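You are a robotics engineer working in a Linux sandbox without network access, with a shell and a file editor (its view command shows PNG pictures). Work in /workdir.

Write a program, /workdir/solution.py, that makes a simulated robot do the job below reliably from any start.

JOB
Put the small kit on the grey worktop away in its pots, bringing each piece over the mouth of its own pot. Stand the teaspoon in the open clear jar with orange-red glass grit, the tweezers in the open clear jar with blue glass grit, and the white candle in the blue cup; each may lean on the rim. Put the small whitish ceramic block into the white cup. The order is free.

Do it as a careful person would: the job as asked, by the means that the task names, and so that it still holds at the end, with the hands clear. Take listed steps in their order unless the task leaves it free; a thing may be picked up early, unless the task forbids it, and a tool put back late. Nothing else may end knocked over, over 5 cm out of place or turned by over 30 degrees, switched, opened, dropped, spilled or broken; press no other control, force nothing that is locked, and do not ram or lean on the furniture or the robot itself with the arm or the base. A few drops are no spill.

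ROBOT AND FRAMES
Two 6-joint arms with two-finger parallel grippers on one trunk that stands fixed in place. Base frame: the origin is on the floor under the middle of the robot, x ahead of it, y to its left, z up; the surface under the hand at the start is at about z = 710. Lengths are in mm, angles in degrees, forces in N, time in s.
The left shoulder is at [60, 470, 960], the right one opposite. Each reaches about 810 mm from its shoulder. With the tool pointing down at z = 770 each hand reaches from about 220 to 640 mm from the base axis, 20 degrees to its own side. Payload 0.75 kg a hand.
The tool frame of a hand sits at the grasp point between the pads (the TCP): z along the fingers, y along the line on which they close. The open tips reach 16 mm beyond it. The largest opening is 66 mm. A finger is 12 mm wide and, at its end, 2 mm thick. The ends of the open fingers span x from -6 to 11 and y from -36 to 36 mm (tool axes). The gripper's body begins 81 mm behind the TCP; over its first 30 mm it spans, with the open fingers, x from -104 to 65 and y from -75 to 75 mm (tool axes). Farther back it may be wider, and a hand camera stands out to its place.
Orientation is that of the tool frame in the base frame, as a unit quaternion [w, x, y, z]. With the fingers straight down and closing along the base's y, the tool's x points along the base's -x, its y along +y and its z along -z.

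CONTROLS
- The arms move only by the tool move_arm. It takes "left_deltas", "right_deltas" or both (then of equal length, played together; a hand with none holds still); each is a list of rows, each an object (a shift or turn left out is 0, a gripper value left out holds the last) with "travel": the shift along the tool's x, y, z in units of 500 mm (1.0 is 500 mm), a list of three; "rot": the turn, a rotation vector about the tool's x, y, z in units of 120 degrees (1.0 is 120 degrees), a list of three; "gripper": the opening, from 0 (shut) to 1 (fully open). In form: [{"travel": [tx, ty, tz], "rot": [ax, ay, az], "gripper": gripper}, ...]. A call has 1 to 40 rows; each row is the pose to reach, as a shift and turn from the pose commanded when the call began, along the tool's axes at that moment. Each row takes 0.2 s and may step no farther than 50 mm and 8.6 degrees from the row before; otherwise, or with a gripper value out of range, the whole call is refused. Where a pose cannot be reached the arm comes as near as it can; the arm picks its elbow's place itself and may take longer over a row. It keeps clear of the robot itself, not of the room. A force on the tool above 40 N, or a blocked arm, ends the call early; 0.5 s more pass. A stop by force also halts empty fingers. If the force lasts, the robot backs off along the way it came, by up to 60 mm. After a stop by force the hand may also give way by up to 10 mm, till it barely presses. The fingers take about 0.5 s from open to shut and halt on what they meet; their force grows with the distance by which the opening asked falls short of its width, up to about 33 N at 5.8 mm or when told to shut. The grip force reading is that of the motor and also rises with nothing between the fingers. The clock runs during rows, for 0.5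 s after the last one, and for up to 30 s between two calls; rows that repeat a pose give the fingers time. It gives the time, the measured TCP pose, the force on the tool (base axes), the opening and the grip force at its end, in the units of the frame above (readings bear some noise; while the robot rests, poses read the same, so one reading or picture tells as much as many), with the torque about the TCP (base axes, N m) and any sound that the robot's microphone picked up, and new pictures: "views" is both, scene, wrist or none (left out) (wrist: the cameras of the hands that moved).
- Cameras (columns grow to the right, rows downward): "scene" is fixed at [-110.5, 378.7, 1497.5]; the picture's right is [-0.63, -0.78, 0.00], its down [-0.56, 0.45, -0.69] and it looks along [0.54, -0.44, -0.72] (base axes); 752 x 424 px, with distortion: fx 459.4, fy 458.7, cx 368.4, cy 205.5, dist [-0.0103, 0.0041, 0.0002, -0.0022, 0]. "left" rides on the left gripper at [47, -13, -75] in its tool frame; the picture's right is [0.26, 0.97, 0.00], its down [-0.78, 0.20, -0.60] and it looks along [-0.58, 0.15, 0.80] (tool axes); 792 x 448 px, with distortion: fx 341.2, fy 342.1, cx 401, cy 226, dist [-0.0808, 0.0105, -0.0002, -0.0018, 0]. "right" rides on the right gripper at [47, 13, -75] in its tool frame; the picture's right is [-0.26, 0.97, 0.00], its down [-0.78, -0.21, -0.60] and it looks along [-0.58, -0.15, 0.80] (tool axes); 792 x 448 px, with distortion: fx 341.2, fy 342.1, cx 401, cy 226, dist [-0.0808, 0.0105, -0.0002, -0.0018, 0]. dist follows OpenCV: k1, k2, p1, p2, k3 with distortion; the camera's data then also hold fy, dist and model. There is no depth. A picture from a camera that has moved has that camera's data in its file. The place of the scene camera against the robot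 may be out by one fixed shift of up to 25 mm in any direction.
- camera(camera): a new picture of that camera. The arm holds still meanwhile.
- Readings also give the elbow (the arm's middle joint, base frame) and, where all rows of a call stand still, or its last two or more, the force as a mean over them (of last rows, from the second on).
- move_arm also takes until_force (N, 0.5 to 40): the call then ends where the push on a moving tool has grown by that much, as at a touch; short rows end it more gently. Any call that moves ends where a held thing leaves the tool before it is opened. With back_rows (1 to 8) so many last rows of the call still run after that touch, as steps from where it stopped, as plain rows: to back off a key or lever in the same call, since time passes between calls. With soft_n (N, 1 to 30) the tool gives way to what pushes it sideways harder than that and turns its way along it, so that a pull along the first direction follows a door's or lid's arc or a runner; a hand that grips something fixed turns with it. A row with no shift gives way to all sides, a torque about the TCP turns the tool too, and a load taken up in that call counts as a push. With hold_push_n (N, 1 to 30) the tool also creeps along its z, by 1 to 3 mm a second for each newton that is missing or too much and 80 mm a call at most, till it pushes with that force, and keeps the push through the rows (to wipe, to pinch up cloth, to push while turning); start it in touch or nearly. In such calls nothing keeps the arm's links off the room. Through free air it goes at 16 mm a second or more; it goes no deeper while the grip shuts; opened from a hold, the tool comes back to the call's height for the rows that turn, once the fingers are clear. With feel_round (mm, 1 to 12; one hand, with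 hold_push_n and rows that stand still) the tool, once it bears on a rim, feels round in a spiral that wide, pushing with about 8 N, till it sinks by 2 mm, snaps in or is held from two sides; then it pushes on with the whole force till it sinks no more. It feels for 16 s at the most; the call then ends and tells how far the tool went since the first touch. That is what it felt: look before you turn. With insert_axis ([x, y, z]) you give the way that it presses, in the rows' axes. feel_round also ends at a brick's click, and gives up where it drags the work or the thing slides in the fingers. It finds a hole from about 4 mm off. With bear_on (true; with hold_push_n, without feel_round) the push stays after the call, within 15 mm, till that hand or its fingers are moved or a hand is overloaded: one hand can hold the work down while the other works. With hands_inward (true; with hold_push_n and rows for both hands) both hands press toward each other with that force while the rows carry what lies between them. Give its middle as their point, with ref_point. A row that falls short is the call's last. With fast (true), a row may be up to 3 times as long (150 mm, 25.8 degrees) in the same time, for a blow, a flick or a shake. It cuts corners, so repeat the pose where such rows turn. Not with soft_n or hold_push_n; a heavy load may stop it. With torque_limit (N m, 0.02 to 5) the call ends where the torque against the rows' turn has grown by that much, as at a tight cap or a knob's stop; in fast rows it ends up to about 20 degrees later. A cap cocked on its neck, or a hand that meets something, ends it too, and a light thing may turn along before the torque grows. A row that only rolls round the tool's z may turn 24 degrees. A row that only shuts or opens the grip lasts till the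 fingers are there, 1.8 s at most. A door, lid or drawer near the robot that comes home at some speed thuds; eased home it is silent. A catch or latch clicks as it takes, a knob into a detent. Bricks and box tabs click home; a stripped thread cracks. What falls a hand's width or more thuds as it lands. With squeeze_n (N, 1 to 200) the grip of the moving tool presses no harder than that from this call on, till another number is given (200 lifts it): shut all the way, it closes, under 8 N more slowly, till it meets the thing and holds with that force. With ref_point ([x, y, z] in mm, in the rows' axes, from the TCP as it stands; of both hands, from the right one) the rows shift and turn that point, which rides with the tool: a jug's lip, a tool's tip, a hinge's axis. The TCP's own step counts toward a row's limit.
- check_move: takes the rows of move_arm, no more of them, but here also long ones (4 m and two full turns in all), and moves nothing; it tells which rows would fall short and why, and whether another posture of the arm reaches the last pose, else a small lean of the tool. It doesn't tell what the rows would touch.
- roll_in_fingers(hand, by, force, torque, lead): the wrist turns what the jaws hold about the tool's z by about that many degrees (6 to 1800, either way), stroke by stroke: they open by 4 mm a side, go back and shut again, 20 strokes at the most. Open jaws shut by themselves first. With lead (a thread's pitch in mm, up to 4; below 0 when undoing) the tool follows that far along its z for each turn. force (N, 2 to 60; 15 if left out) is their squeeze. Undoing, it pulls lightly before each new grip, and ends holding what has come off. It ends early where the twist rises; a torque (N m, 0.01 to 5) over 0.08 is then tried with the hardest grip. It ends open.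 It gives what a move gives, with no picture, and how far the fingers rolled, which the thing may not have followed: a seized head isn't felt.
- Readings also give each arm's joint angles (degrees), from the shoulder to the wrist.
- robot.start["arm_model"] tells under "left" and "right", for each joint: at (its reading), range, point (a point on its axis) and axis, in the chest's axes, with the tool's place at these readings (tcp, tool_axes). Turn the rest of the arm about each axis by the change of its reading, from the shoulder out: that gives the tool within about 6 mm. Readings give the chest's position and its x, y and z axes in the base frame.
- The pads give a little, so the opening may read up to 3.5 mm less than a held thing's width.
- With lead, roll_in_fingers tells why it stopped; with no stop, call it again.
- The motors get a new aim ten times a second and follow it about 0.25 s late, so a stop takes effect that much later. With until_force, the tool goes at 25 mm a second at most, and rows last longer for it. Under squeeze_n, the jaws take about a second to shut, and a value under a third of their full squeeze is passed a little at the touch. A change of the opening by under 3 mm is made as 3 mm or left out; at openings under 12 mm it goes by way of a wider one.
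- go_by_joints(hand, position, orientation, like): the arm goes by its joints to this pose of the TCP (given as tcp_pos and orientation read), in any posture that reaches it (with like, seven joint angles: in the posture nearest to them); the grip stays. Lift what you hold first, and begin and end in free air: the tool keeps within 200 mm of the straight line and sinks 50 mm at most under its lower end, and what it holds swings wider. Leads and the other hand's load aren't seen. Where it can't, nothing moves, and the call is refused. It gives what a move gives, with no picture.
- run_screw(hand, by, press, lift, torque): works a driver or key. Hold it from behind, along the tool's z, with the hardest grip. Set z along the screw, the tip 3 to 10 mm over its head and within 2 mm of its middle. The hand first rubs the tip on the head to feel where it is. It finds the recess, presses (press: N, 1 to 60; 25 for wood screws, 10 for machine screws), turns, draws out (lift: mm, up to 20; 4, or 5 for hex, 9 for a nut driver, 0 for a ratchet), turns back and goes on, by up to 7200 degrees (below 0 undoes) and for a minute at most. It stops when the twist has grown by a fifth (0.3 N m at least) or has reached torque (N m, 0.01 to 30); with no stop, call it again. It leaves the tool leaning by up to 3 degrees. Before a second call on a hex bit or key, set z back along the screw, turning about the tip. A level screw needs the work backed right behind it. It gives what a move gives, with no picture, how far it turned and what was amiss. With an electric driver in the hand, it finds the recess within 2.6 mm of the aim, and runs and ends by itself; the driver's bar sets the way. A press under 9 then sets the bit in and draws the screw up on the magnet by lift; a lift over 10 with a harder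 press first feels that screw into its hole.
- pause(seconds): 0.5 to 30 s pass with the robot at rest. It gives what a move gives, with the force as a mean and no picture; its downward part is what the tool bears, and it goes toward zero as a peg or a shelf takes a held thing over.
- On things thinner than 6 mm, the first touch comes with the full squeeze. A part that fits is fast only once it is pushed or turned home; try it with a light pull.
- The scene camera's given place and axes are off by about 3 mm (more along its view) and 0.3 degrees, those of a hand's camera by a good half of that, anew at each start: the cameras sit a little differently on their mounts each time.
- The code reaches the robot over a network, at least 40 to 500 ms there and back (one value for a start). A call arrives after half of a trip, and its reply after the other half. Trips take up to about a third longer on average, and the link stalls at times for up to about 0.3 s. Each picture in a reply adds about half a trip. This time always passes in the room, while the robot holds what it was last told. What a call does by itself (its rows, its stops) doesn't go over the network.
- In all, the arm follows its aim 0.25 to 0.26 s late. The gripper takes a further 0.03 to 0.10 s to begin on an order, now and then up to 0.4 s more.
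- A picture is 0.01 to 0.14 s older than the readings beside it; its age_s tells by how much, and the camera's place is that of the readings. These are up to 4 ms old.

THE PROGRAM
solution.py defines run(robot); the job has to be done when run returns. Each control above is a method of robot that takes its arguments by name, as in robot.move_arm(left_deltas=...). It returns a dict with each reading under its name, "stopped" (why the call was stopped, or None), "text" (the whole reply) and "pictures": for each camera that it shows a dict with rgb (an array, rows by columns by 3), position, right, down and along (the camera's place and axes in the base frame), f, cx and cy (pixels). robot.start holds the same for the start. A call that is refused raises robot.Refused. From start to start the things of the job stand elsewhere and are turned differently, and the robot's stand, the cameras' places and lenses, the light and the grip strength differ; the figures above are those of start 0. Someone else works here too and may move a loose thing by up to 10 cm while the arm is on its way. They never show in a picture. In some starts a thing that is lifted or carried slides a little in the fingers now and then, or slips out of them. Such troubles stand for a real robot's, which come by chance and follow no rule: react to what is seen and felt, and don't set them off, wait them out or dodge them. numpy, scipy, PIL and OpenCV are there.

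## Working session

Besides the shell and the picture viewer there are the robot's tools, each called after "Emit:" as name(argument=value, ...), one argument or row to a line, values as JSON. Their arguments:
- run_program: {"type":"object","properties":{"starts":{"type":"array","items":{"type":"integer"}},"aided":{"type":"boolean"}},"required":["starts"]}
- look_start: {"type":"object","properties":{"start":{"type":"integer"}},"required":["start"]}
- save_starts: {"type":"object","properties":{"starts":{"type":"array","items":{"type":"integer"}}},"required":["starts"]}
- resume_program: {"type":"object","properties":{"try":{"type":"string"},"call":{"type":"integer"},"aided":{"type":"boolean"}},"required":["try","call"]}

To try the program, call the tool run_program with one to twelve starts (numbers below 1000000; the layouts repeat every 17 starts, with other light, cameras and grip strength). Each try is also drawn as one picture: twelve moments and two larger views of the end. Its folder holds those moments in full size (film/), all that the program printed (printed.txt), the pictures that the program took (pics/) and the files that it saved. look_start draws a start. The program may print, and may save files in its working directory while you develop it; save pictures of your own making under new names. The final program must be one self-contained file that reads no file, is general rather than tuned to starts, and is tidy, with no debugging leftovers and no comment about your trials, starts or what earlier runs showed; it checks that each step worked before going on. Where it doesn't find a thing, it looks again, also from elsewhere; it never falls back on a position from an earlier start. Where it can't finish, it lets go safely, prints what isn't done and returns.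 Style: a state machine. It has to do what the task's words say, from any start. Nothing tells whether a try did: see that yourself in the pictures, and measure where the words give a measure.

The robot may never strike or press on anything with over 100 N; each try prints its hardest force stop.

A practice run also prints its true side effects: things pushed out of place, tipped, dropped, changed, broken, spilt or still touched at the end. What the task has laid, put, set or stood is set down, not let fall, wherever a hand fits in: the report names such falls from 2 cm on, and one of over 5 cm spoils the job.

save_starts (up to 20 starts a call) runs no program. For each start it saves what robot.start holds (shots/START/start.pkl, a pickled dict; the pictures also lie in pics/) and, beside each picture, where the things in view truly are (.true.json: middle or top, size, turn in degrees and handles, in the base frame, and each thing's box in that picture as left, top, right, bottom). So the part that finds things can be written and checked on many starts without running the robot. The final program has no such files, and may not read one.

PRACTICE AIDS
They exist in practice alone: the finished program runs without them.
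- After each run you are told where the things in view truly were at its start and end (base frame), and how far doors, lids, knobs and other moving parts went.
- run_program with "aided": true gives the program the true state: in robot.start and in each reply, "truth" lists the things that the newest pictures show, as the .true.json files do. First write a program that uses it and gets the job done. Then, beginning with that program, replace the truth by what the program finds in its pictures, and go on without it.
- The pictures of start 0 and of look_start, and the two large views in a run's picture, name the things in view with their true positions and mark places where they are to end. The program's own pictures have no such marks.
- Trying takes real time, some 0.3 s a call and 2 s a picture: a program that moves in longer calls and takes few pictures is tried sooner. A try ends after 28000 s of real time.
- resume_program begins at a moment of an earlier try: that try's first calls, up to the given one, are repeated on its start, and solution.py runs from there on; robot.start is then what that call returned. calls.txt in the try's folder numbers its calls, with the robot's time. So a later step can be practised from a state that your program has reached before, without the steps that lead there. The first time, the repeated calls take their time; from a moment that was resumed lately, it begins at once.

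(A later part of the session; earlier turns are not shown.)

```bash
cd /workdir && cat src/p30_view.py src/p35_shape.py src/p40_bench.py
```

```text
# ------------------------------------------------------------------ pictures

def finger_parts(opening):
    """Corners of the convex parts of both fingers, in the tool frame."""
    blade = [(-5, -1, 19), (8, -1, 19), (-5, 2, 19), (8, 2, 19),
             (21, 0, -38), (21, 20, -38), (-22, 0, -47), (-22, 20, -47)]
    knuckle = [(x, y, z) for x, z in ((28, -44), (29, -52), (22, -66), (-24, -47), (-24, -66))
               for y in (0, 25)]
    return [(np.array(part) + [0, opening / 2, 0]) * [1, side, 1]
            for part in (blade, knuckle) for side in (1, -1)]


class View:
    """A picture from a hand's camera, with the camera's calibrated pose."""

    def __init__(self, arm, picture):
        self.arm, self.reading, self.opening = arm, arm.reading, arm.opening
        self.rgb = np.ascontiguousarray(picture["rgb"])
        self.focal = np.array([picture["f"], picture.get("fy", picture["f"])])
        self.centre = np.array([picture["cx"], picture["cy"]])
        self.dist = np.array(picture.get("dist", np.zeros(5)), float)
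        pos, rot = arm.pose_at(arm.reading)
        axes = np.array([picture["right"], picture["down"], picture["along"]]).T
        self.tool_pos = (np.array(picture["position"]) - pos) @ rot
        self.tool_rot = rot.T @ Rotation.from_matrix(axes).as_matrix()
        self.pos, self.rot = self.pose_for(arm.zero, arm.mount)
        self.mask_fingers()

    def mask_fingers(self):
        self.free = np.ones(self.rgb.shape[:2], np.uint8)
        for part in finger_parts(self.opening):
            self.blot(self.pixels((part - self.tool_pos) @ self.tool_rot - self.arm.mount[3:]), 7)

    def pose_for(self, zero, mount):
        """The camera's pose, given the joints' zero errors and the error of its mount."""
        pos, rot = self.arm.pose_at(self.reading + zero)
        return pos + rot @ (self.tool_pos + self.tool_rot @ mount[3:]), rot @ self.tool_rot @ turn_matrix(mount[:3])

    def pixels(self, local):
        """Where points given in the camera's frame fall in the picture."""
        xy = local[..., :2] / np.maximum(local[..., 2:], 1e-3)
        xy = xy / np.maximum(norm(xy) / 3, 1)[..., None]
        x, y = xy[..., 0], xy[..., 1]
        k1, k2, p1, p2, k3 = self.dist
        r2 = x * x + y * y
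        gain = 1 + r2 * (k1 + r2 * (k2 + r2 * k3))
        bent = np.stack([x * gain + 2 * p1 * x * y + p2 * (r2 + 2 * x * x),
                         y * gain + p1 * (r2 + 2 * y * y) + 2 * p2 * x * y], -1)
        return bent * self.focal + self.centre

    def project(self, points):
        return self.pixels((points - self.pos) @ self.rot)

    def normalised(self, pixels):
        """Undistorted image coordinates of pixels, as points one unit before the camera."""
        flat = ((np.asarray(pixels, float) - self.centre) / self.focal).reshape(-1, 1, 2)
        xy = cv2.undistortPoints(flat, np.eye(3), self.dist).reshape(-1, 2)
        return np.c_[xy, np.ones(len(xy))]

    def blot(self, pixels, margin):
        """Leave the hull of these pixels out of what is looked at."""
        hull = cv2.convexHull(np.round(pixels).astype(np.int32))
        cv2.fillConvexPoly(self.free, hull, 0)
        cv2.polylines(self.free, [hull], True, 0, 2 * margin)


# ------------------------------------------------------------------ self-calibration

def feature_tracks(views):
    """Features that show in three or more views, as lists of (view index, image coordinates)."""
    sift, matcher = cv2.SIFT_create(1500, contrastThreshold=0.02), cv2.BFMatcher()
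    spots, descriptors = [], []
    for view in views:
        keys, found = sift.detectAndCompute(cv2.cvtColor(view.rgb, cv2.COLOR_RGB2GRAY), view.free)
        spots.append(view.normalised([np.subtract(k.pt, 0.25) for k in keys]) if keys else [])
        descriptors.append(found)
    parent = {}

    def root(node):
        while parent.setdefault(node, node) != node:
            node = parent[node]
        return node

    for i, j in itertools.combinations(range(len(views)), 2):
        if min(len(spots[i]), len(spots[j])) < 12:
            continue
        pairs = np.array([(a.queryIdx, a.trainIdx)
                          for a, b in matcher.knnMatch(descriptors[i], descriptors[j], k=2)
                          if a.distance < 0.72 * b.distance], int).reshape(-1, 2)
        rays_i = unit(spots[i][pairs[:, 0]] @ views[i].rot.T)
        rays_j = unit(spots[j][pairs[:, 1]] @ views[j].rot.T)
        depths = np.arange(120.0, 900.0, 20.0)[:, None, None]
        miss = norm(unit(views[i].pos + depths * rays_i - views[j].pos) - rays_j)
        pairs = pairs[miss.min(0) < 0.2]
        if len(pairs) < 10:
            continue
        _, agree = cv2.findEssentialMat(spots[i][pairs[:, 0], :2], spots[j][pairs[:, 1], :2], np.eye(3),
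                                        cv2.RANSAC, 0.999, 1.0 / views[i].focal[0])
        if agree is not None and agree.sum() >= 10:
            for a, b in pairs[agree.ravel() > 0]:
                parent[root((i, a))] = root((j, b))
    groups = {}
    for node in list(parent):
        groups.setdefault(root(node), []).append(node)
    return [[(i, spots[i][k]) for i, k in group] for group in groups.values()
            if len({i for i, _ in group}) == len(group) >= 3]


def calibrate(arms, views):
    """Bundle adjustment for the joints' zero errors and the cameras' mounts.

    Sets them in the arms, corrects the views' poses and returns the well-seen feature points.
    """
    tracks = feature_tracks(views)
    if len(tracks) < 40:
        raise Trouble("too few features to calibrate the arms")
    seen_in = np.array([i for track in tracks for i, _ in track])
    point_of = np.array([k for k, track in enumerate(tracks) for _ in track])
    spots = np.array([spot for track in tracks for _, spot in track])
    count = len(views)
    spread = np.concatenate([np.tile([1.0, 1.0, 1.0, 2.5, 2.5, 2.5] + [0.2] * 3 + [1.5, 1.5, 3.5], len(arms)),
                             np.tile([0.1] * 3 + [0.5] * 3, count)])
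    own = [np.r_[12 * arms.index(view.arm) + np.arange(12), 12 * len(arms) + 6 * i + np.arange(6)]
           for i, view in enumerate(views)]

    def poses(values):
        both = [view.pose_for(v[:6], v[6:12] + v[12:]) for view, v in zip(views, values)]
        return np.array([b[0] for b in both]), np.array([b[1] for b in both])

    def errors(pose, points):
        local = np.einsum("ni,nij->nj", points[point_of] - pose[0][seen_in], pose[1][seen_in])
        return (local[:, :2] / np.maximum(local[:, 2:], 20) - spots[:, :2]) * views[0].focal[0]

    def summed(index, terms, size):
        total = np.zeros((size,) + terms.shape[1:])
        np.add.at(total, index, terms)
        return total

    params = np.zeros(len(spread))
    pos, rot = poses(params[own])
    rays = unit(np.einsum("nij,nj->ni", rot[seen_in], spots))
    points = summed(point_of, pos[seen_in] + 400 * rays, len(tracks)) / np.bincount(point_of)[:, None]
    for step in range(30):
        pose = poses(params[own])
        error = errors(pose, points)
        weight = 1 / (1 + norm(error) ** 2 / max(0.7, 40 * 0.75 ** step) ** 2) / 0.5 ** 2
        by_own = np.stack([errors(poses(params[own] + d), points) - error for d in 1e-3 * np.eye(18)], 2) * 1e3
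        by_point = np.stack([errors(pose, points + d) - error for d in 1e-2 * np.eye(3)], 2) * 1e2
        by_param = np.zeros((len(error), 2, len(params)))
        np.put_along_axis(by_param, np.array(own)[seen_in][:, None, :].repeat(2, 1), by_own, 2)
        weighted = by_param * weight[:, None, None]
        point_t = np.swapaxes(by_point, 1, 2) * weight[:, None, None]
        point_inverse = np.linalg.inv(summed(point_of, point_t @ by_point, len(tracks)) + 1e-4 * np.eye(3))
        point_pull = summed(point_of, point_t @ error[:, :, None], len(tracks))
        link = summed(point_of, point_t @ by_param, len(tracks))
        flat_link = link.reshape(-1, len(params)).T
        normal = (weighted.reshape(-1, len(params)).T @ by_param.reshape(-1, len(params))
                  - flat_link @ (point_inverse @ link).reshape(-1, len(params)) + np.diag(spread ** -2))
        pull = (weighted.reshape(-1, len(params)).T @ error.ravel() + params / spread ** 2
                - flat_link @ (point_inverse @ point_pull).ravel())
        change = -np.linalg.solve(normal, pull)
        params += change
        points -= np.clip(point_inverse @ (point_pull + link @ change[:, None]), -60, 60)[:, :, 0]

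    pose = poses(params[own])
    good = norm(errors(pose, points)) < 1.5
    for k, arm in enumerate(arms):
        if sum(good[seen_in == i].sum() >= 10 for i, view in enumerate(views) if view.arm is arm) < 5:
            raise Trouble(f"too few good views to calibrate the {arm.name} arm")
    for k, arm in enumerate(arms):
        arm.zero, arm.mount = params[12 * k:12 * k + 6], params[12 * k + 6:12 * k + 12]
        arm.update_pose()
    for view, pos, rot in zip(views, *pose):
        view.pos, view.rot = pos, rot
        view.mask_fingers()
    return points[np.bincount(point_of, good) >= 3]


# ------------------------------------------------------------------ shapes

class Shape:
    """A thing's outline, as runs of cross-sections, each run with the cue that marks it.

    The origin is the thing's middle on the worktop, and x points to its foot.
    """

    def __init__(self, *runs):
        self.parts = [(cue, np.concatenate(pair)) for cue, *cuts in runs for pair in zip(cuts, cuts[1:])]
        self.samples = []
        for cue, *cuts in runs:
            skin = [np.linspace(a, b, int(norm(a - b).max() / 7) + 1, endpoint=False)
                    for a, b in zip(cuts, cuts[1:])]
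            skin = np.concatenate(skin + [cuts[-1][None]])
            spine = skin.mean(1, keepdims=True)
            halo = skin + 4 * unit(skin - spine)
            ends = [skin[i] + 4 * unit(spine[i] - spine[j]) for i, j in ((0, 1), (-1, -2))]
            inner = np.concatenate([skin - 0.7 * unit(skin - spine), spine], 1).reshape(-1, 3)
            self.samples.append((cue, inner, np.concatenate([halo.reshape(-1, 3)] + ends)))
        self.centre = np.concatenate([part for _, part in self.parts]).mean(0) * UP

    def solids(self, pos, rot):
        return [carried(part, pos, rot) for _, part in self.parts]


def oval(x, half_width, low, high):
    a = np.radians(np.arange(6) * 60.0)
    return np.c_[np.full(6, x), half_width * np.cos(a), (low + high + (high - low) * np.sin(a)) / 2]


def square(z):
    return np.array([(x, y, z) for x in (-13.0, 0.0, 13.0) for y in (-13.0, 0.0, 13.0) if x or y])


TWEEZERS = Shape(("black", oval(-79, 8.5, 0, 2), oval(-64, 8.5, 0, 2), oval(-58, 4, 0, 2), oval(-37, 4, 0, 2)),
                 ("metal", oval(-34, 4, 0, 3), oval(-10, 5.5, 0, 4), oval(25, 5.5, 0, 5), oval(70, 1.5, 0, 7)))
SPOON = Shape(("metal", oval(-69, 4.5, 0, 3), oval(21, 2.5, 11, 13), oval(27, 7, 8, 13), oval(36, 13, 2, 12),
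               oval(50, 14, 0, 11), oval(61, 11, 3, 10), oval(69, 4, 7, 9)))
CANDLE = Shape(("pale", oval(-66, 2, 7, 11), oval(-56, 9, 0, 18), oval(66, 9, 0, 18)))
BLOCK = Shape(("pale", square(0.5), square(49.5)))
FALLEN_BLOCK = Shape(("pale", square(-24.5)[:, ::-1] + 13 * UP, square(24.5)[:, ::-1] + 13 * UP))


def cup_shape(cue):
    return Shape((cue, ring(0 * UP, 25, 16), ring(56 * UP, 37, 16)))


def grit_shape(cue):
    return Shape((cue, ring(5 * UP, 30, 24), ring(16 * UP, 29, 24)))


# ------------------------------------------------------------------ the things and the room

@dataclass(eq=False)
class Thing:
    """A piece or a pot. `pos` is its middle on the worktop, None while that is not known."""
    name: str
    length: float
    width: float
    height: float
    pos: np.ndarray = None
    yaw: float = 0.0

    def distance(self, points):
        offset = points - self.pos
        axis, half = heading(self.yaw), (self.length - self.width) / 2
        beside = offset - np.clip(offset @ axis, -half, half)[..., None] * axis
        return edge_distance(norm(beside[..., :2]) - self.width / 2, offset[..., 2] - self.height)


@dataclass(eq=False)
class Pot(Thing):
    mouth: float = 0.0
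    floor: float = 0.0
    content: Thing = None

    def distance(self, points):
        """A piece in the pot may lean out to any side."""
        distance = super().distance(points)
        if self.content is None or self.content.length < self.height:
            return distance
        top = self.floor + self.content.length
        overhang = self.mouth * (2 * top / self.height - 1)
        offset = points - self.pos
        cone = overhang * np.minimum(offset[..., 2] / top, 1)
        return np.minimum(distance, edge_distance(norm(offset[..., :2]) - cone, offset[..., 2] - top))


@dataclass(eq=False)
class Piece(Thing):
    """`girth` bounds the opening of a good grip. `grips` lead straight to the pot; `shifts`
    only serve to lay the piece elsewhere. The first of the grips is the best."""
    pot: Pot = None
    girth: tuple = ()
    grips: np.ndarray = None
    shifts: np.ndarray = None
    tries: int = 0

    @property
    def standing(self):
        return self.height > self.length


def edge_distance(a, b):
    """Distance from a solid, given the distances from two of its square-meeting faces."""
    return np.hypot(np.maximum(a, 0), np.maximum(b, 0)) + np.minimum(np.maximum(a, b), 0)


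def box_points(low, high, step=22.0):
    axes = [np.linspace(a, b, int(np.ceil((b - a) / step)) + 1) for a, b in zip(low, high)]
    points = grid(*axes)
    return points[((points == low) | (points == high)).any(1)]


HAND_BODY = np.concatenate([box_points((-28, -77, -98), (28, 77, -73)),
                            box_points((30, -25, -95), (66, 25, -70)),
                            box_points((-115, -30, -145), (-35, 30, -90))])
HAND_BALLS = np.array([(0, 0, -5, 42), (0, 0, -50, 62), (0, 52, -85, 42), (0, -52, -85, 42),
                       (48, 0, -82, 34), (-75, 0, -118, 58)], float)


def finger_points(opening):
    points = []
    for z in np.arange(17.0, -70.0, -12.0):
        back, front, thick = (np.interp(-z, (-17, 42), ends) for ends in ((-4, -25), (7, 28), (2, 22)))
        for x in (back, (back + front) / 2, front):
            points += [(x, side * (opening / 2 + y), z) for side in (1, -1) for y in (0, thick)]
    return np.array(points)


def arm_balls(arm, q):
    """Centres and radii of balls that cover the upper arm, the forearm and the wrist."""
    elbow, wrist, tcp, _ = arm.links(q)
    spots = ([(arm.shoulder, elbow, t) for t in (0.6, 0.8, 1.0)]
             + [(elbow, wrist, t) for t in (0.2, 0.4, 0.6, 0.8, 1.0)]
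             + [(wrist, tcp, t) for t in (0.2, 0.4)])
    return np.stack([a + t * (b - a) for a, b, t in spots], -2), np.array([55.0] * 4 + [45.0] * 6)


def all_balls(arm, q):
    centres, radii = arm_balls(arm, q)
    return (np.concatenate([centres, carried(HAND_BALLS[:, :3], *arm.pose_at(q))], -2),
            np.r_[radii, HAND_BALLS[:, 3]])


def ball_gaps(points, radii, balls):
    """For each point with its radius, the gap to the nearest of the balls."""
    return (norm(points[..., None, :] - balls[0]) - balls[1]).min(-1) - radii


class Bench:
    """What is known of the room, and how near a posture of an arm comes to it."""

    PLATE_X, PLATE_Z, HALF_WIDTH = 178.0, 838.0, 660.0

    def __init__(self, arms, things):
        self.arms, self.things = arms, things
        self.shelf_x = self.edge_x = None

    def other(self, arm):
        return self.arms[1 - self.arms.index(arm)]

    def plate_distance(self, points):
        return edge_distance(points[..., 0] - self.PLATE_X, points[..., 2] - self.PLATE_Z)

    def distance(self, points, ignore=()):
        """Distance from the shelves, the robot's plate and the things; not from the worktop."""
        x, y, z = np.moveaxis(points, -1, 0)
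        distances = [self.shelf_x - x, self.plate_distance(points),
                     edge_distance(self.HALF_WIDTH - abs(y), z - 1050)]
        distances += [thing.distance(points) for thing in self.things
                      if thing.pos is not None and thing not in ignore]
        return np.min(distances, 0)

    def clearance(self, arm, q, opening, load=None, ignore=(), others=None):
        """The least gap round the arm, its hand and its load, for joint values (..., 6).

        The fingertips may touch the worktop. `others` are postures of the other arm to keep
        clear of, by default its present one.
        """
        q = np.nan_to_num(q)
        pos, rot = arm.pose_at(q)
        local = np.concatenate([finger_points(opening), HAND_BODY])
        hand = carried(local, pos, rot)
        centres, radii = arm_balls(arm, q)
        forearm = centres[..., 3:7, :]
        gaps = [self.distance(hand, ignore), hand[..., 2] - TABLE_Z + 50 * (local[:, 2] > -20),
                self.plate_distance(carried(local, *arm.pose_at(q - arm.zero))),
                self.distance(centres, ignore) - radii, centres[..., 2] - TABLE_Z - radii,
                norm(carried(np.array([(-115.0, 0, -145)]), pos, rot) - forearm) - 50]
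        balls = all_balls(arm, q)
        if load is not None:
            held = carried(load.points(), pos, rot)
            gaps += [self.distance(held, ignore) - load.radius, held[..., 2] - TABLE_Z]
            balls = (np.concatenate([balls[0], held], -2), np.r_[balls[1], [load.radius] * held.shape[-2]])
        other = self.other(arm)
        for posture in [other.q] if others is None else others:
            gaps.append(ball_gaps(*balls, all_balls(other, posture)) - 10)
        return np.concatenate(gaps, -1).min(-1)
```

```bash
cd /workdir && cat src/p45_sight.py src/p50_plan.py
```

```text
# ------------------------------------------------------------------ finding things

class Sheet:
    """A view redrawn on a plane, in log colours. The plane's normal is the third axis."""

    STEP = 1.5

    def __init__(self, view, origin, axes, size):
        self.origin, self.axes = origin, axes
        self.eye = (view.pos - origin) @ axes
        rows, columns = np.indices([int(side / self.STEP) for side in size]) * self.STEP
        self.points = origin + rows[..., None] * axes[:, 0] + columns[..., None] * axes[:, 1]
        local = (self.points - view.pos) @ view.rot
        pixels = view.pixels(local).astype(np.float32)
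        blur = np.clip(0.3 * self.STEP * view.focal[0] / abs(self.eye[2]), 0.5, 2.0)
        rgb = cv2.GaussianBlur(view.rgb.astype(np.float32), None, blur)
        self.colour = np.log(cv2.remap(rgb, pixels, None, cv2.INTER_LINEAR) + 8)
        self.valid = cv2.remap(view.free, pixels, None, cv2.INTER_NEAREST) > 0
        self.valid &= (local[..., 2] > 20) & (norm(local) < 3 * abs(self.eye[2]))

    def cells(self, points):
        """Where the camera sees points against the plane, as row and column."""
        offset = (points - self.origin) @ self.axes - self.eye
        depth = np.maximum(-offset[..., 2:] / self.eye[2], 0.05)
        return (self.eye[:2] + offset[..., :2] / depth) / self.STEP

    def sample(self, cue, points):
        """The cue's values, from -1 to 1, for points of shape (n, m, 3); with no cue, their validity."""
        image = (self.valid * (1 if cue is None else 2 * self.cues[cue] - 1)).astype(np.float32)
        cells = self.cells(points)[..., ::-1].astype(np.float32)
        return np.concatenate([cv2.remap(image, cells[k:k + 30000], None, cv2.INTER_LINEAR)
                               for k in range(0, len(cells), 30000)])

    def hide(self, solids, margin):
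        self.valid &= ~self.silhouette(solids, margin)

    def silhouette(self, parts, margin=0.0):
        mask = np.zeros(self.valid.shape, np.uint8)
        for part in parts:
            hull = cv2.convexHull(np.round(16 * self.cells(part)[:, ::-1]).astype(np.int32))
            cv2.fillConvexPoly(mask, hull, 1, shift=4)
            if margin:
                cv2.polylines(mask, [hull], True, 1, int(2 * margin / self.STEP), shift=4)
        return mask > 0

    def background(self, values, reach):
        """The median of the valid cells within reach; a chequer cancels the others out."""
        chequer = 255 * (np.indices(self.valid.shape).sum(0) % 2)[..., None]
        levels = np.clip((values - values[self.valid].min(initial=9)) * 60, 1, 254).round()
        levels = np.where(self.valid[..., None], levels, chequer).astype(np.uint8)
        median = cv2.medianBlur(levels, 2 * int(reach / self.STEP) + 1).astype(np.float32)
        return cv2.blur(median, (6, 6)) / 60 + values[self.valid].min(initial=9)


def ramp(values, low, high):
    return np.clip((values - low) / (high - low), 0, 1)


def worktop_sheet(bench, view):
    """A view on the worktop's plane, with a map for each cue: 1 for it, -1 against, 0 unknown."""
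    front = bench.edge_x + 7
    sheet = Sheet(view, np.array([front, -bench.HALF_WIDTH, TABLE_Z]), np.eye(3),
                  (bench.shelf_x - 5 - front, 2 * bench.HALF_WIDTH))
    contrast = sheet.colour - sheet.background(sheet.colour, 75)
    light = contrast.mean(2)
    fine = light - sheet.background(light[..., None], 21)[..., 0]
    shade = np.clip(light, -0.6, 0)
    red = contrast[..., 0] - contrast[..., 1] + 0.1 * shade
    yellow = contrast[..., 1] - contrast[..., 2] + 0.05 * shade
    label = ramp(light, 0.15, 0.3) / 2
    bright = np.maximum(ramp(light, 0.1, 0.3), ramp(yellow - abs(red) / 3, 0.025, 0.065))
    sheet.cues = {
        "orange": np.maximum(ramp(red, 0.25, 0.45), label),
        "blue": np.maximum(ramp(-yellow, 0.06, 0.14) * ramp(-red, 0.05, 0.12), label),
        "teal": ramp(-red, 0.05, 0.12) * ramp(yellow, -0.14, -0.07),
        "pale": bright * ramp(red, -0.17, -0.13) * ramp(-red, -0.25, -0.15),
        "black": ramp(-light, 0.6, 1.1),
        "metal": np.maximum(ramp(yellow + red / 2, 0.04, 0.1), ramp(abs(fine), 0.1, 0.3))}
    return sheet


def match(sheets, shape, pos, rot, count=None):
    """How well the shape fits at each of these poses; `count` thins out its sample points."""
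    total = np.zeros(len(pos))
    points = sum(len(inner) for _, inner, _ in shape.samples)
    stride = 1 if count is None else points // count | 1
    for cue, inner, outer in shape.samples:
        for local, weight in ((inner[::stride], 1.0), (outer[::stride], -0.5)):
            world = carried(local, pos, rot).astype(np.float32)
            for sheet in sheets:
                total += weight * sheet.sample(cue, world).sum(1)
    return total * stride / points


def judge(sheets, shape, pos, rot):
    """By how much the shape stands out from its surroundings (0 to 1), and how many times it is seen."""
    solids, sums, seen = shape.solids(pos, rot), np.zeros((len(shape.samples), 4)), 0.0
    for sheet in sheets:
        body = sheet.silhouette(solids)
        around = ~sheet.silhouette(solids, 3)
        seen += sheet.sample(None, np.concatenate([carried(s[1], pos, rot) for s in shape.samples])[None]).mean()
        for k, (cue, _, _) in enumerate(shape.samples):
            own = [solid for solid, part in zip(solids, shape.parts) if part[0] == cue]
            inside = sheet.cues[cue][sheet.silhouette(own) & body & sheet.valid]
            outside = sheet.cues[cue][sheet.silhouette(own, 11) & around & sheet.valid]
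            sums[k] += inside.sum(), len(inside), outside.sum(), len(outside)
    contrast = sums[:, 0] / (sums[:, 1] + 10) - sums[:, 2] / (sums[:, 3] + 10)
    weight = np.minimum(sums[:, 1], 100)
    return contrast @ weight / (weight.sum() + 1e-9), seen


def climb(score, start, spans, rounds=4):
    """The best values near `start`, by grids that shrink round the best point."""
    steps = grid(*[np.linspace(-span, span, 7 if span else 1) for span in spans])
    steps = steps[np.argsort(norm(steps), kind="stable")]
    for k in range(rounds):
        values = start + steps * 0.4 ** k
        start = values[np.argmax(score(values))]
    return start


def on_worktop(places):
    """Poses for rows of x, y and yaw."""
    return places * [1, 1, 0] + TABLE_Z * UP, euler("Z", places[..., 2])


def refine(sheets, shape, place, spans):
    place = climb(lambda places: match(sheets, shape, *on_worktop(places)), place, spans)
    return (place, *judge(sheets, shape, *on_worktop(place)))


def search(sheets, shape, turn):
    """The best places of the shape anywhere in the sheets. It looks the same after `turn` degrees."""
    spots = sheets[0].points[::2, ::2].reshape(-1, 3)
    cue = shape.samples[-1][0]
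    middle = (spots + shape.centre).astype(np.float32)
    votes = sum(sheet.sample(cue, middle.reshape(-1, 1, 3))[:, 0] for sheet in sheets)
    spots = spots[np.argsort(-votes)[:min(1500, (votes > -0.3).sum() + 1)], :2]
    yaws = np.arange(0, max(turn, 1), 6.0)
    places = np.c_[np.repeat(spots, len(yaws), 0), np.tile(yaws, len(spots))]
    pos, rot = np.c_[places[:, :2], np.full(len(places), TABLE_Z)], np.tile(euler("Z", yaws), (len(spots), 1, 1))
    scores = match(sheets, shape, pos, rot, 24)
    found = []
    for _ in range(4):
        best = places[np.argmax(scores)]
        scores[(norm(places[:, :2] - best[:2]) < 25) & (abs(wrap(places[:, 2] - best[2])) < 100)] = -99
        found.append(refine(sheets, shape, best, (6, 6, 6 if turn else 0)))
    return found


# ------------------------------------------------------------------ planning

@dataclass
class Hold:
    """How a piece sits in a hand: its foot and the way from its top to its foot, in tool axes."""
    piece: Piece
    foot: np.ndarray
    axis: np.ndarray

    @property
    def radius(self):
        return self.piece.width / 2

    @property
    def length(self):
        return max(self.piece.length, self.piece.height)

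    def points(self):
        return self.foot - np.linspace(0, self.length, 9)[:, None] * self.axis

    def upright(self, foot, yaw):
        """The tool's pose that stands the piece on this point."""
        tilt = np.degrees(np.arctan2(self.axis[0], self.axis[2]))
        rot = euler("Z", yaw) @ TOOL_DOWN @ euler("Y", -tilt)
        return foot - rot @ self.foot, rot


@dataclass
class Plan:
    """A straight move down, as postures from its top to its end, and how good it is."""
    merit: float = -np.inf
    arm: Arm = None
    postures: np.ndarray = None
    grip: np.ndarray = None


def grasp_poses(piece, grips, middle=None, yaw=None):
    """The tool's poses for grips, and the foot and axis of the piece in the base frame.

    A grip is a row of: which end is the foot, the distance from the foot, the tool's tilt
    toward the foot, its lean to the side, whether it is turned half round, and a penalty.
    """
    middle, yaw = (piece.pos, piece.yaw) if middle is None else (middle, yaw)
    end, reach, tilt, lean, flip, _ = np.moveaxis(grips, -1, 0)
    yaw = yaw + end * (90 if piece.standing else 180)
    rot = euler("Z", yaw + 180) @ TOOL_DOWN @ euler("XYZ", lean, tilt, 180 * flip)
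    if piece.standing:
        return middle + reach[..., None] * UP, rot, middle, -UP
    axis = heading(yaw)
    foot = middle + axis * piece.length / 2 + UP * piece.height / 2
    tips = carried(FINGERTIPS * [1, piece.girth[1] / 2, 1], np.zeros(3), rot)
    pos = foot - reach[..., None] * axis - tips.mean(-2)
    pos[..., 2] = TABLE_Z - tips[..., 2].min(-1)
    return pos, rot, foot, axis


def hold_for(piece, grip):
    pos, rot, foot, axis = grasp_poses(piece, grip, UP * TABLE_Z, 0.0)
    return Hold(piece, (foot - pos) @ rot, axis @ rot)


def rate(bench, arm, pos, rot, height, opening, ignore):
    """Merits and postures for straight moves down to these poses from `height` above them.

    The merit is the clearance in mm, less some points for a posture near a joint's stop,
    a stretched elbow or a straight wrist.
    """
    line = pos[:, None] + np.array([height, height / 2, 0])[:, None] * UP
    q = np.stack([arm.solve(line, rot[:, None], branch) for branch in (1, -1)], 1)
    with np.errstate(invalid="ignore"):
        bend = np.minimum(abs(q[..., 4]), abs(q[..., 4] - arm.zero[4]))
        ease = np.min([arm.leeway(q) - 4, 2 * (bend - 8), q[..., 2] - arm.crank - 22], 0).min(-1)
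        ease = np.minimum(ease, 30 - abs(np.diff(q, axis=2)).max((2, 3)))
        ease = np.nan_to_num(ease, nan=-1.0) - 1e-3 * abs(np.nan_to_num(q[:, :, 0, 3]))
    branch = np.argmax(np.minimum(ease, 16) - abs(np.nan_to_num(q[:, :, 0, 3])) / 30 - 99 * (ease < 0), 1)
    q, ease = q[np.arange(len(q)), branch], ease[np.arange(len(q)), branch]
    gap = np.zeros(len(q))
    if (ease > 0).any():
        gap[ease > 0] = bench.clearance(arm, q[ease > 0][:, ::2], opening, ignore=ignore, others=()).min(-1)
    merit = np.minimum(gap, 20) + 0.1 * np.minimum(gap, 50) + 0.3 * np.minimum(ease - 16, 0)
    return np.where(gap > 3, merit, -np.inf), q


def rate_grips(bench, arm, piece, grips, middle=None, yaw=None):
    pos, rot, _, _ = grasp_poses(piece, grips, middle, yaw)
    merit, q = rate(bench, arm, pos, rot, HOVER, piece.girth[1] + GAPE, [piece])
    return merit - grips[..., 5], q


def plan_place(bench, arm, hold):
    """From over the pot's mouth down to its floor."""
    piece, pot = hold.piece, hold.piece.pot
    pos, rot = hold.upright(pot.pos + pot.floor * UP, np.arange(0.0, 360.0, 10.0))
    merit, q = rate(bench, arm, pos, rot, pot.height + OVER_RIM, piece.girth[1] + GAPE,
                    [piece, pot] if piece.standing else [piece])
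    return Plan(merit.max(), arm, q[np.argmax(merit)])


def plan_pick(bench, piece):
    """The best pick, judged together with the placing that its hold allows."""
    best = Plan()
    for arm in bench.arms:
        merits, postures = rate_grips(bench, arm, piece, piece.grips)
        for k in np.argsort(-merits):
            if merits[k] <= best.merit:
                break
            grip = piece.grips[k]
            merit = min(merits[k], plan_place(bench, arm, hold_for(piece, grip)).merit - grip[5])
            if merit > best.merit:
                best = Plan(merit, arm, postures[k], grip)
    return best


def plan_shift(bench, piece):
    """The best pick that only serves to lay the piece elsewhere."""
    plans = []
    for arm in bench.arms:
        merits, postures = rate_grips(bench, arm, piece, piece.shifts)
        k = np.argmax(merits)
        plans.append(Plan(merits[k], arm, postures[k], piece.shifts[k]))
    return max(plans, key=lambda plan: plan.merit)


def plan_lay(bench, arm, piece, grip):
    """Where to lay a held piece so that it can be gripped well; also returns its place and yaw."""
    spots = grid(np.arange(bench.edge_x + 50, bench.shelf_x - 60, 35), np.arange(-525, 526, 35),
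                 np.arange(0, 360, 30))
    middle, yaw = np.c_[spots[:, :2], np.full(len(spots), TABLE_Z)], spots[:, 2]
    body = middle[:, None] + heading(yaw)[:, None] * np.linspace(-0.5, 0.5, 5)[:, None] * piece.length
    room = np.minimum(bench.distance(body, [piece]), body[..., 0] - bench.edge_x).min(1)
    cost = norm(middle - arm.pos) / 40 + np.maximum(70 - room, 0) / 5
    keep = [k for k in np.argsort(cost) if room[k] > 30][:400]
    middle, yaw, cost = middle[keep], yaw[keep], cost[keep]
    merits, postures = rate_grips(bench, arm, piece, np.tile(grip, (len(keep), 1)), middle, yaw)
    again = np.full(len(keep), -np.inf)
    for other, flip in itertools.product(bench.arms, (0, 1)):
        best = np.r_[piece.grips[0, :4], flip, 0]
        placing = plan_place(bench, other, hold_for(piece, best)).merit
        if placing > 10:
            picking, _ = rate_grips(bench, other, piece, np.tile(best, (len(keep), 1)), middle, yaw)
            again = np.maximum(again, np.minimum(picking, placing))
    total = np.minimum(merits + grip[5], 18) + np.clip(again, -20, 22) - cost
    k = np.argmax(total)
    return Plan(merits[k], arm, postures[k], grip), middle[k], yaw[k]


def route(bench, arm, goal, load=None, ignore=()):
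    """Postures that lead to the goal through free air, by way of up to two others."""
    def gaps(a, b):
        q = np.linspace(a, b, int(abs(b - a).max() / 4) + 2)
        gap = bench.clearance(arm, q, arm.opening, load, ignore)
        return np.minimum(gap, arm.pose_at(q)[0][:, 2] - TABLE_Z - 40)

    needed = min(22, gaps(arm.q, arm.q).min() - 3, gaps(goal, goal).min() - 3)
    if gaps(arm.q, goal).min() >= needed:
        return [goal]
    chance = np.random.default_rng(0)
    spread = np.array([15, 20, 20, 30, 30, 30]) * chance.random((1500, 1)) * 2
    ways = arm.q + chance.random((1500, 1)) * (goal - arm.q) + chance.normal(size=(1500, 6)) * spread
    ways = ways[(arm.leeway(ways) > 5) & (bench.clearance(arm, ways, arm.opening, load, ignore) > needed + 5)]
    weights = np.array([3, 3, 3, 1, 1, 0.5])
    ways = ways[np.argsort(norm((ways - arm.q) * weights) + norm((ways - goal) * weights))]
    firsts, lasts = [], []
    for way in ways[:250]:
        first, last = gaps(arm.q, way).min() >= needed, gaps(way, goal).min() >= needed
        if first and last:
            return [way, goal]
        firsts += [way] * int(first)
        lasts += [way] * int(last)
    for a, b in itertools.product(firsts[:12], lasts[:12]):
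        if gaps(a, b).min() >= needed:
            return [a, b, goal]
    raise Trouble(f"no free way for the {arm.name} arm")


def travel(bench, arm, goal, load=None, ignore=()):
    for way in route(bench, arm, goal, load, ignore):
        legs = int((abs(way - arm.q) / [35, 35, 35, 70, 60, 100]).max()) + 1
        for q in np.linspace(arm.q, way, legs + 1)[1:]:
            arm.swing(q)


def grip_table(ends, reaches, tilts, leans, weights):
    """All grips of these values; each list begins with its best, and straying from it costs."""
    rows = grid(ends, reaches, tilts, leans, (0, 1))
    return np.c_[rows, abs(rows[:, :4] - rows[0, :4]) @ weights]


def make_things():
    jar, cup = dict(mouth=29, floor=4), dict(mouth=33, floor=5)
    orange, blue = Pot("orange jar", 67, 67, 114, **jar), Pot("blue jar", 67, 67, 114, **jar)
    blue_cup, white_cup = Pot("blue cup", 76, 76, 56, **cup), Pot("white cup", 76, 76, 56, **cup)
    tilts, leans = (0, -10, 10, -20, 20, -30, 30), (0, -10, 10, -20, 20)
    pieces = [
        Piece("tweezers", 159, 18, 5, pot=blue, girth=(3, 12),
              grips=grip_table((0, 1), (132,), (15, 10, 20, 25, 30), (0,), (6, 0, 0.2, 0)),
              shifts=grip_table((0,), (95, 75, 115, 55, 132), tilts, leans, (0, 0.05, 0.2, 0.5))),
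        Piece("teaspoon", 140, 29, 14, pot=orange, girth=(3, 12),
              grips=grip_table((0,), (127,), (25, 15, 20, 30, 35), (0,), (0, 0, 0.2, 0)),
              shifts=grip_table((0,), (70, 55, 90, 110), tilts, leans, (0, 0.05, 0.2, 0.4))),
        Piece("block", 37, 37, 50, pot=white_cup, girth=(22, 28),
              grips=grip_table((0, 1), (48,), tilts, (0,), (0, 0, 0.2, 0)),
              shifts=grip_table((0, 1), (44,), tilts + (-45, 45), (0,), (0, 0, 0.2, 0))),
        Piece("candle", 134, 18, 18, pot=blue_cup, girth=(13, 20),
              grips=grip_table((0,), (85, 75, 100), (25, 5, 10, 15, 20, 35), (0, -12, 12), (0, 0.03, 0.1, 0.15)),
              shifts=grip_table((0,), (65, 45, 85, 30), tilts, leans, (0, 0.05, 0.1, 0.15)))]
    return pieces, [orange, blue, blue_cup, white_cup]
```

```bash
cd /workdir && cat src/dev_log.py src/x_common.py src/x_survey2.py src/x_try1.py
```

```text
# ------------------------------------------------------------------ development logger
import pickle as _pickle, traceback as _tb, time as _time
DEVLOG = []
NOTES = []
def note(*a):
    NOTES.append(f"[{len(DEVLOG)-1}] " + " ".join(np.array2string(x, precision=1, suppress_small=True) if isinstance(x, np.ndarray) else (f"{x:.2f}" if isinstance(x, float) else str(x)) for x in a))
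def _pack(r):
    r = dict(r)
    r.pop("text", None) if not r.get("stopped") else None
    r["pictures"] = {c: dict(p, rgb=cv2.imencode(".png", p["rgb"])[1]) for c, p in r.get("pictures", {}).items()}
    return r
class _Spy:
    def __init__(self, robot):
        self._r = robot; self.start = robot.start; self.Refused = robot.Refused; self.last = robot.start
        DEVLOG.append(("start", {}, _pack(robot.start)))
    def __getattr__(self, name):
        def call(**k):
            try:
                r = getattr(self._r, name)(**k)
            except self._r.Refused as e:
                note("REFUSED", name, str(e)[:200]); raise
            DEVLOG.append((name, k, _pack(r))); self.last = r
            if r.get("stopped"): note("STOPPED", name, r["stopped"])
            return r
        return call
_run = run
EXTRA = {}
def run(robot):
    try:
        _run(_Spy(robot))
    except Exception:
        note(_tb.format_exc()); print("EXC", _tb.format_exc()[-200:])
    finally:
        _pickle.dump(DEVLOG, open("log.pkl", "wb"))
        _pickle.dump(EXTRA, open("extra.pkl", "wb"))
        open("notes.txt", "w").write("\n".join(NOTES) + "\n")
TABLE_VIEWS = [(300, 340, 1100, -15, -17, 0), (340, 340, 1100, -15, -2, 0), (370, 340, 1100, -15, 12, 0),
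               (370, 120, 1080, -15, 6, 0), (330, 120, 1080, -15, -7, 0), (290, 130, 1060, -15, -16, 0)]
SHELF_VIEWS = [(300, 20, 960, -20, 35, 0), (330, 150, 900, -35, 45, -80), (340, 100, 930, -30, 70, 160),
               (350, 300, 930, -10, 75, 150), (350, 330, 920, -20, 35, 20), (330, 230, 1020, -30, 30, -20), (340, 200, 880, -30, 15, -60)]
def target(a, x, y, z, yaw, tilt, roll):
    R = euler("ZY", yaw * a.side, -tilt) @ TOOL_DOWN @ euler("Z", roll * a.side)
    o = np.array([a.solve(np.array([x, y * a.side, z], float), R, b) for b in (1, -1)])
    return o[np.argmin(np.nan_to_num(abs(o[:, 3])) + 1000 * (a.leeway(o) < 3))]
def do_survey(robot):
    arms = [Arm(robot, h) for h in ("left", "right")]
    views = [View(a, robot.start["pictures"][a.name]) for a in arms]
    arms[1].swing(target(arms[1], *TABLE_VIEWS[0]))
    for a in arms:
        for k, s in enumerate(TABLE_VIEWS + SHELF_VIEWS):
            q = target(a, *s); a.swing(q)
            if k == 0: a.grip(0)
            views.append(a.look())
        a.swing(target(a, *TABLE_VIEWS[0]))
    pts = calibrate(arms, views)
    note("cal", len(pts), [a.zero.round(2) for a in arms], [a.mount.round(2) for a in arms])
    return arms, views, pts
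def sight_pose(a, v, eye, tgt, spin=0):
    s = unit(np.array([0, -0.43, 1.0])); F = v.tool_rot @ np.array([[1, 0, 0], np.cross(s, [1, 0, 0]), s]).T
    d = np.array(tgt, float) - eye
    W = euler("ZYZ", bearing(d), np.degrees(np.arccos(unit(d)[2])), 90 + spin)
    R = W @ F.T
    return np.array(eye) - R @ v.tool_pos, R
def best_q(a, p, R):
    o = np.array([a.solve(np.array(p, float), R, b) for b in (1, -1)])
    q = o[np.argmin(np.nan_to_num(abs(o[:, 3])) + 1000 * (a.leeway(o) < 3))]
    return q if a.leeway(q) > 2 else None
CAL0 = [([0.29, 0.53, -0.85, -2.41, 1.85, -2.35], [-0.06, -0.19, 0., 1.33, 0.73, -2.23]), ([0.67, -0.33, 0.8, -0.74, -2.83, 1.69], [-0.09, -0.08, 0., -0.61, 0.62, -0.89])]
def quick(robot, cal=CAL0):
    arms = [Arm(robot, h) for h in ("left", "right")]
    for a, (z, m) in zip(arms, cal):
        a.zero, a.mount = np.array(z), np.array(m); a.update_pose()
    views = [View(a, robot.start["pictures"][a.name]) for a in arms]
    for a in arms[::-1]: a.swing(target(a, *TABLE_VIEWS[0]))
    return arms, views
TABLE_VIEWS = [(300, 340, 1100, -15, -17, 0), (340, 340, 1100, -15, -2, 0), (370, 340, 1100, -15, 12, 0),
               (370, 120, 1080, -15, 6, 0), (330, 120, 1080, -15, -7, 0), (290, 130, 1060, -15, -16, 0)]
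SHELF_VIEWS = [(300, 20, 960, -20, 35, 0), (330, 150, 900, -35, 45, -80), (340, 100, 930, -30, 70, 160),
               (350, 300, 930, -10, 75, 150), (350, 330, 920, -20, 35, 20), (330, 230, 1020, -30, 30, -20), (340, 200, 880, -30, 15, -60)]
def target(a, x, y, z, yaw, tilt, roll):
    R = euler("ZY", yaw * a.side, -tilt) @ TOOL_DOWN @ euler("Z", roll * a.side)
    o = np.array([a.solve(np.array([x, y * a.side, z], float), R, b) for b in (1, -1)])
    return o[np.argmin(np.nan_to_num(abs(o[:, 3])) + 1000 * (a.leeway(o) < 3))]
def do_survey(robot):
    arms = [Arm(robot, h) for h in ("left", "right")]
    views = [View(a, robot.start["pictures"][a.name]) for a in arms]
    arms[1].swing(target(arms[1], *TABLE_VIEWS[0]))
    for a in arms:
        for k, s in enumerate(TABLE_VIEWS + SHELF_VIEWS):
            q = target(a, *s); a.swing(q)
            if k == 0: a.grip(0)
            views.append(a.look())
        a.swing(target(a, *TABLE_VIEWS[0]))
    pts = calibrate(arms, views)
    note("cal", len(pts), [a.zero.round(2) for a in arms], [a.mount.round(2) for a in arms])
    return arms, views, pts
def sight_pose(a, v, eye, tgt, spin=0):
    s = unit(np.array([0, -0.43, 1.0])); F = v.tool_rot @ np.array([[1, 0, 0], np.cross(s, [1, 0, 0]), s]).T
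    d = np.array(tgt, float) - eye
    W = euler("ZYZ", bearing(d), np.degrees(np.arccos(unit(d)[2])), 90 + spin)
    R = W @ F.T
    return np.array(eye) - R @ v.tool_pos, R
def best_q(a, p, R):
    o = np.array([a.solve(np.array(p, float), R, b) for b in (1, -1)])
    q = o[np.argmin(np.nan_to_num(abs(o[:, 3])) + 1000 * (a.leeway(o) < 3))]
    return q if a.leeway(q) > 2 else None
CAL0 = [([0.29, 0.53, -0.85, -2.41, 1.85, -2.35], [-0.06, -0.19, 0., 1.33, 0.73, -2.23]), ([0.67, -0.33, 0.8, -0.74, -2.83, 1.69], [-0.09, -0.08, 0., -0.61, 0.62, -0.89])]
def quick(robot, cal=CAL0):
    arms = [Arm(robot, h) for h in ("left", "right")]
    for a, (z, m) in zip(arms, cal):
        a.zero, a.mount = np.array(z), np.array(m); a.update_pose()
    views = [View(a, robot.start["pictures"][a.name]) for a in arms]
    for a in arms[::-1]: a.swing(target(a, *TABLE_VIEWS[0]))
    return arms, views
SHELF2 = [(330,250,980,0,10,0), (320,20,990,-10,15,0), (330,400,960,-30,10,0), (350,250,940,30,20,0), (350,100,940,-50,25,0),
          (350,200,940,-20,30,-90), (350,200,940,-20,30,90), (380,230,940,-35,75,150), (380,100,940,-25,70,170), (380,310,950,0,65,170)]
def run(robot):
    arms = [Arm(robot, h) for h in ("left", "right")]
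    views = [View(a, robot.start["pictures"][a.name]) for a in arms]
    arms[1].swing(target(arms[1], *TABLE_VIEWS[0]))
    for a in arms:
        for k, s in enumerate(SHELF2):
            try: a.swing(target(a, *s)); views.append(a.look())
            except Trouble as t: note(k, t)
        a.swing(target(a, *TABLE_VIEWS[0]))
    for a in arms:
        a.grip(0)
        for k, s in enumerate(TABLE_VIEWS):
            a.swing(target(a, *s)); views.append(a.look())
        a.swing(target(a, *TABLE_VIEWS[0]))
TABLE_VIEWS = [(300, 340, 1100, -15, -17, 0), (340, 340, 1100, -15, -2, 0), (370, 340, 1100, -15, 12, 0),
               (370, 120, 1080, -15, 6, 0), (330, 120, 1080, -15, -7, 0), (290, 130, 1060, -15, -16, 0)]
SHELF_VIEWS = [(300, 20, 960, -20, 35, 0), (330, 150, 900, -35, 45, -80), (340, 100, 930, -30, 70, 160),
               (350, 300, 930, -10, 75, 150), (350, 330, 920, -20, 35, 20), (330, 230, 1020, -30, 30, -20), (340, 200, 880, -30, 15, -60)]
def target(a, x, y, z, yaw, tilt, roll):
    R = euler("ZY", yaw * a.side, -tilt) @ TOOL_DOWN @ euler("Z", roll * a.side)
    o = np.array([a.solve(np.array([x, y * a.side, z], float), R, b) for b in (1, -1)])
    return o[np.argmin(np.nan_to_num(abs(o[:, 3])) + 1000 * (a.leeway(o) < 3))]
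def do_survey(robot):
    arms = [Arm(robot, h) for h in ("left", "right")]
    views = [View(a, robot.start["pictures"][a.name]) for a in arms]
    arms[1].swing(target(arms[1], *TABLE_VIEWS[0]))
    for a in arms:
        for k, s in enumerate(TABLE_VIEWS + SHELF_VIEWS):
            q = target(a, *s); a.swing(q)
            if k == 0: a.grip(0)
            views.append(a.look())
        a.swing(target(a, *TABLE_VIEWS[0]))
    pts = calibrate(arms, views)
    note("cal", len(pts), [a.zero.round(2) for a in arms], [a.mount.round(2) for a in arms])
    return arms, views, pts
def sight_pose(a, v, eye, tgt, spin=0):
    s = unit(np.array([0, -0.43, 1.0])); F = v.tool_rot @ np.array([[1, 0, 0], np.cross(s, [1, 0, 0]), s]).T
    d = np.array(tgt, float) - eye
    W = euler("ZYZ", bearing(d), np.degrees(np.arccos(unit(d)[2])), 90 + spin)
    R = W @ F.T
    return np.array(eye) - R @ v.tool_pos, R
def best_q(a, p, R):
    o = np.array([a.solve(np.array(p, float), R, b) for b in (1, -1)])
    q = o[np.argmin(np.nan_to_num(abs(o[:, 3])) + 1000 * (a.leeway(o) < 3))]
    return q if a.leeway(q) > 2 else None
CAL0 = [([0.29, 0.53, -0.85, -2.41, 1.85, -2.35], [-0.06, -0.19, 0., 1.33, 0.73, -2.23]), ([0.67, -0.33, 0.8, -0.74, -2.83, 1.69], [-0.09, -0.08, 0., -0.61, 0.62, -0.89])]
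def quick(robot, cal=CAL0):
    arms = [Arm(robot, h) for h in ("left", "right")]
    for a, (z, m) in zip(arms, cal):
        a.zero, a.mount = np.array(z), np.array(m); a.update_pose()
    views = [View(a, robot.start["pictures"][a.name]) for a in arms]
    for a in arms[::-1]: a.swing(target(a, *TABLE_VIEWS[0]))
    return arms, views
def tr(robot, names):
    out=[]
    for t in robot.last.get("truth") or []:
        if any(n in t["name"] for n in names): out.append((t["name"], t.get("centre"), t.get("yaw"), t.get("tilt"), t.get("foot_top_z")))
    return out
def run(robot):
    arms, views = quick(robot)
    pieces, pots = make_things()
    P = {"tweezers": (394,130,-108), "teaspoon": (320,-46,-102), "block": (416,-239,-169), "candle": (353,330,0),
         "orange jar": (486,-21,0), "blue jar": (535,119,0), "blue cup": (514,292,0), "white cup": (533,-159,0)}
    for t in pieces + pots:
        t.pos = np.array([*P[t.name][:2], 710.]); t.yaw = P[t.name][2]
    bench = Bench(arms, pieces + pots); bench.shelf_x = 650; bench.edge_x = 275
    home = {a: a.q.copy() for a in arms}
    for piece in pieces:
        plan = plan_pick(bench, piece); arm = plan.arm; obs = bench.other(arm)
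        note(piece.name, arm.name, plan.grip, plan.merit)
        arm.grip(piece.girth[1] + GAPE)
        travel(bench, arm, plan.postures[0])
        pos, rot, _, _ = grasp_poses(piece, plan.grip)
        arm.look()
        arm.follow(arm.line(pos + 12 * UP, rot)); note("above", arm.pos - pos)
        press = 4 if piece.height < 15 else -2
        arm.follow(arm.line(pos - press * UP, rot, 3)); note("down", arm.pos - pos, turn_vector(arm.rot @ rot.T))
        arm.look()
        arm.grip(0); note("shut", arm.opening, arm.pos - pos)
        hold = hold_for(piece, plan.grip); piece.pos = None
        arm.follow(arm.line(pos + HOVER * UP, rot)); arm.look(); note("lifted", arm.opening, tr(robot, [piece.name, "post"]))
        place = plan_place(bench, arm, hold)
        travel(bench, arm, place.postures[0], hold)
        p1, r1 = arm.pose_at(place.postures[-1])
        # observer
        tgt = piece.pot.pos + [0, 0, 130]
        best = None
        for az in range(0, 360, 15):
            for dist in (260, 340):
                for spin in range(0, 360, 45):
                    eye = tgt + dist * (heading(az) * 0.85 + 0.53 * UP)
                    q = best_q(obs, *sight_pose(obs, views[arms.index(obs)], eye, tgt, spin))
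                    side = abs(heading(az) @ r1[:, 1])
                    if q is None or side < 0.6: continue
                    g = bench.clearance(obs, q, 66, others=place.postures)
                    sc = min(g, 40) + min(obs.leeway(q), 20) - abs(side - 0.8) * 50 - abs(q[3]) / 10 - dist / 50
                    if best is None or sc > best[0]: best = (sc, q)
        travel(bench, obs, best[1]); obs.grip(66); obs.look(); note("hover", tr(robot, [piece.name, "post"]), "expect foot", arm.pos + arm.rot @ hold.foot)
        arm.follow(arm.line(p1 + 30 * UP, r1)); note("in", arm.pos - p1)
        arm.follow(arm.line(p1 + 2 * UP, r1, 4)); note("floor", arm.pos - p1)
        obs.look(); note("floor", tr(robot, [piece.name, "post"]))
        arm.grip(piece.girth[1] + GAPE); robot.pause(seconds=1.0)
        obs.look(); note("open", tr(robot, [piece.name, "post"]))
        arm.follow(arm.line(p1 + 90 * UP, r1)); piece.pot.content = piece
        robot.pause(seconds=1.0)
        obs.look(); note("left", tr(robot, [piece.name, "post"]))
        travel(bench, obs, home[obs]); travel(bench, arm, home[arm])
```

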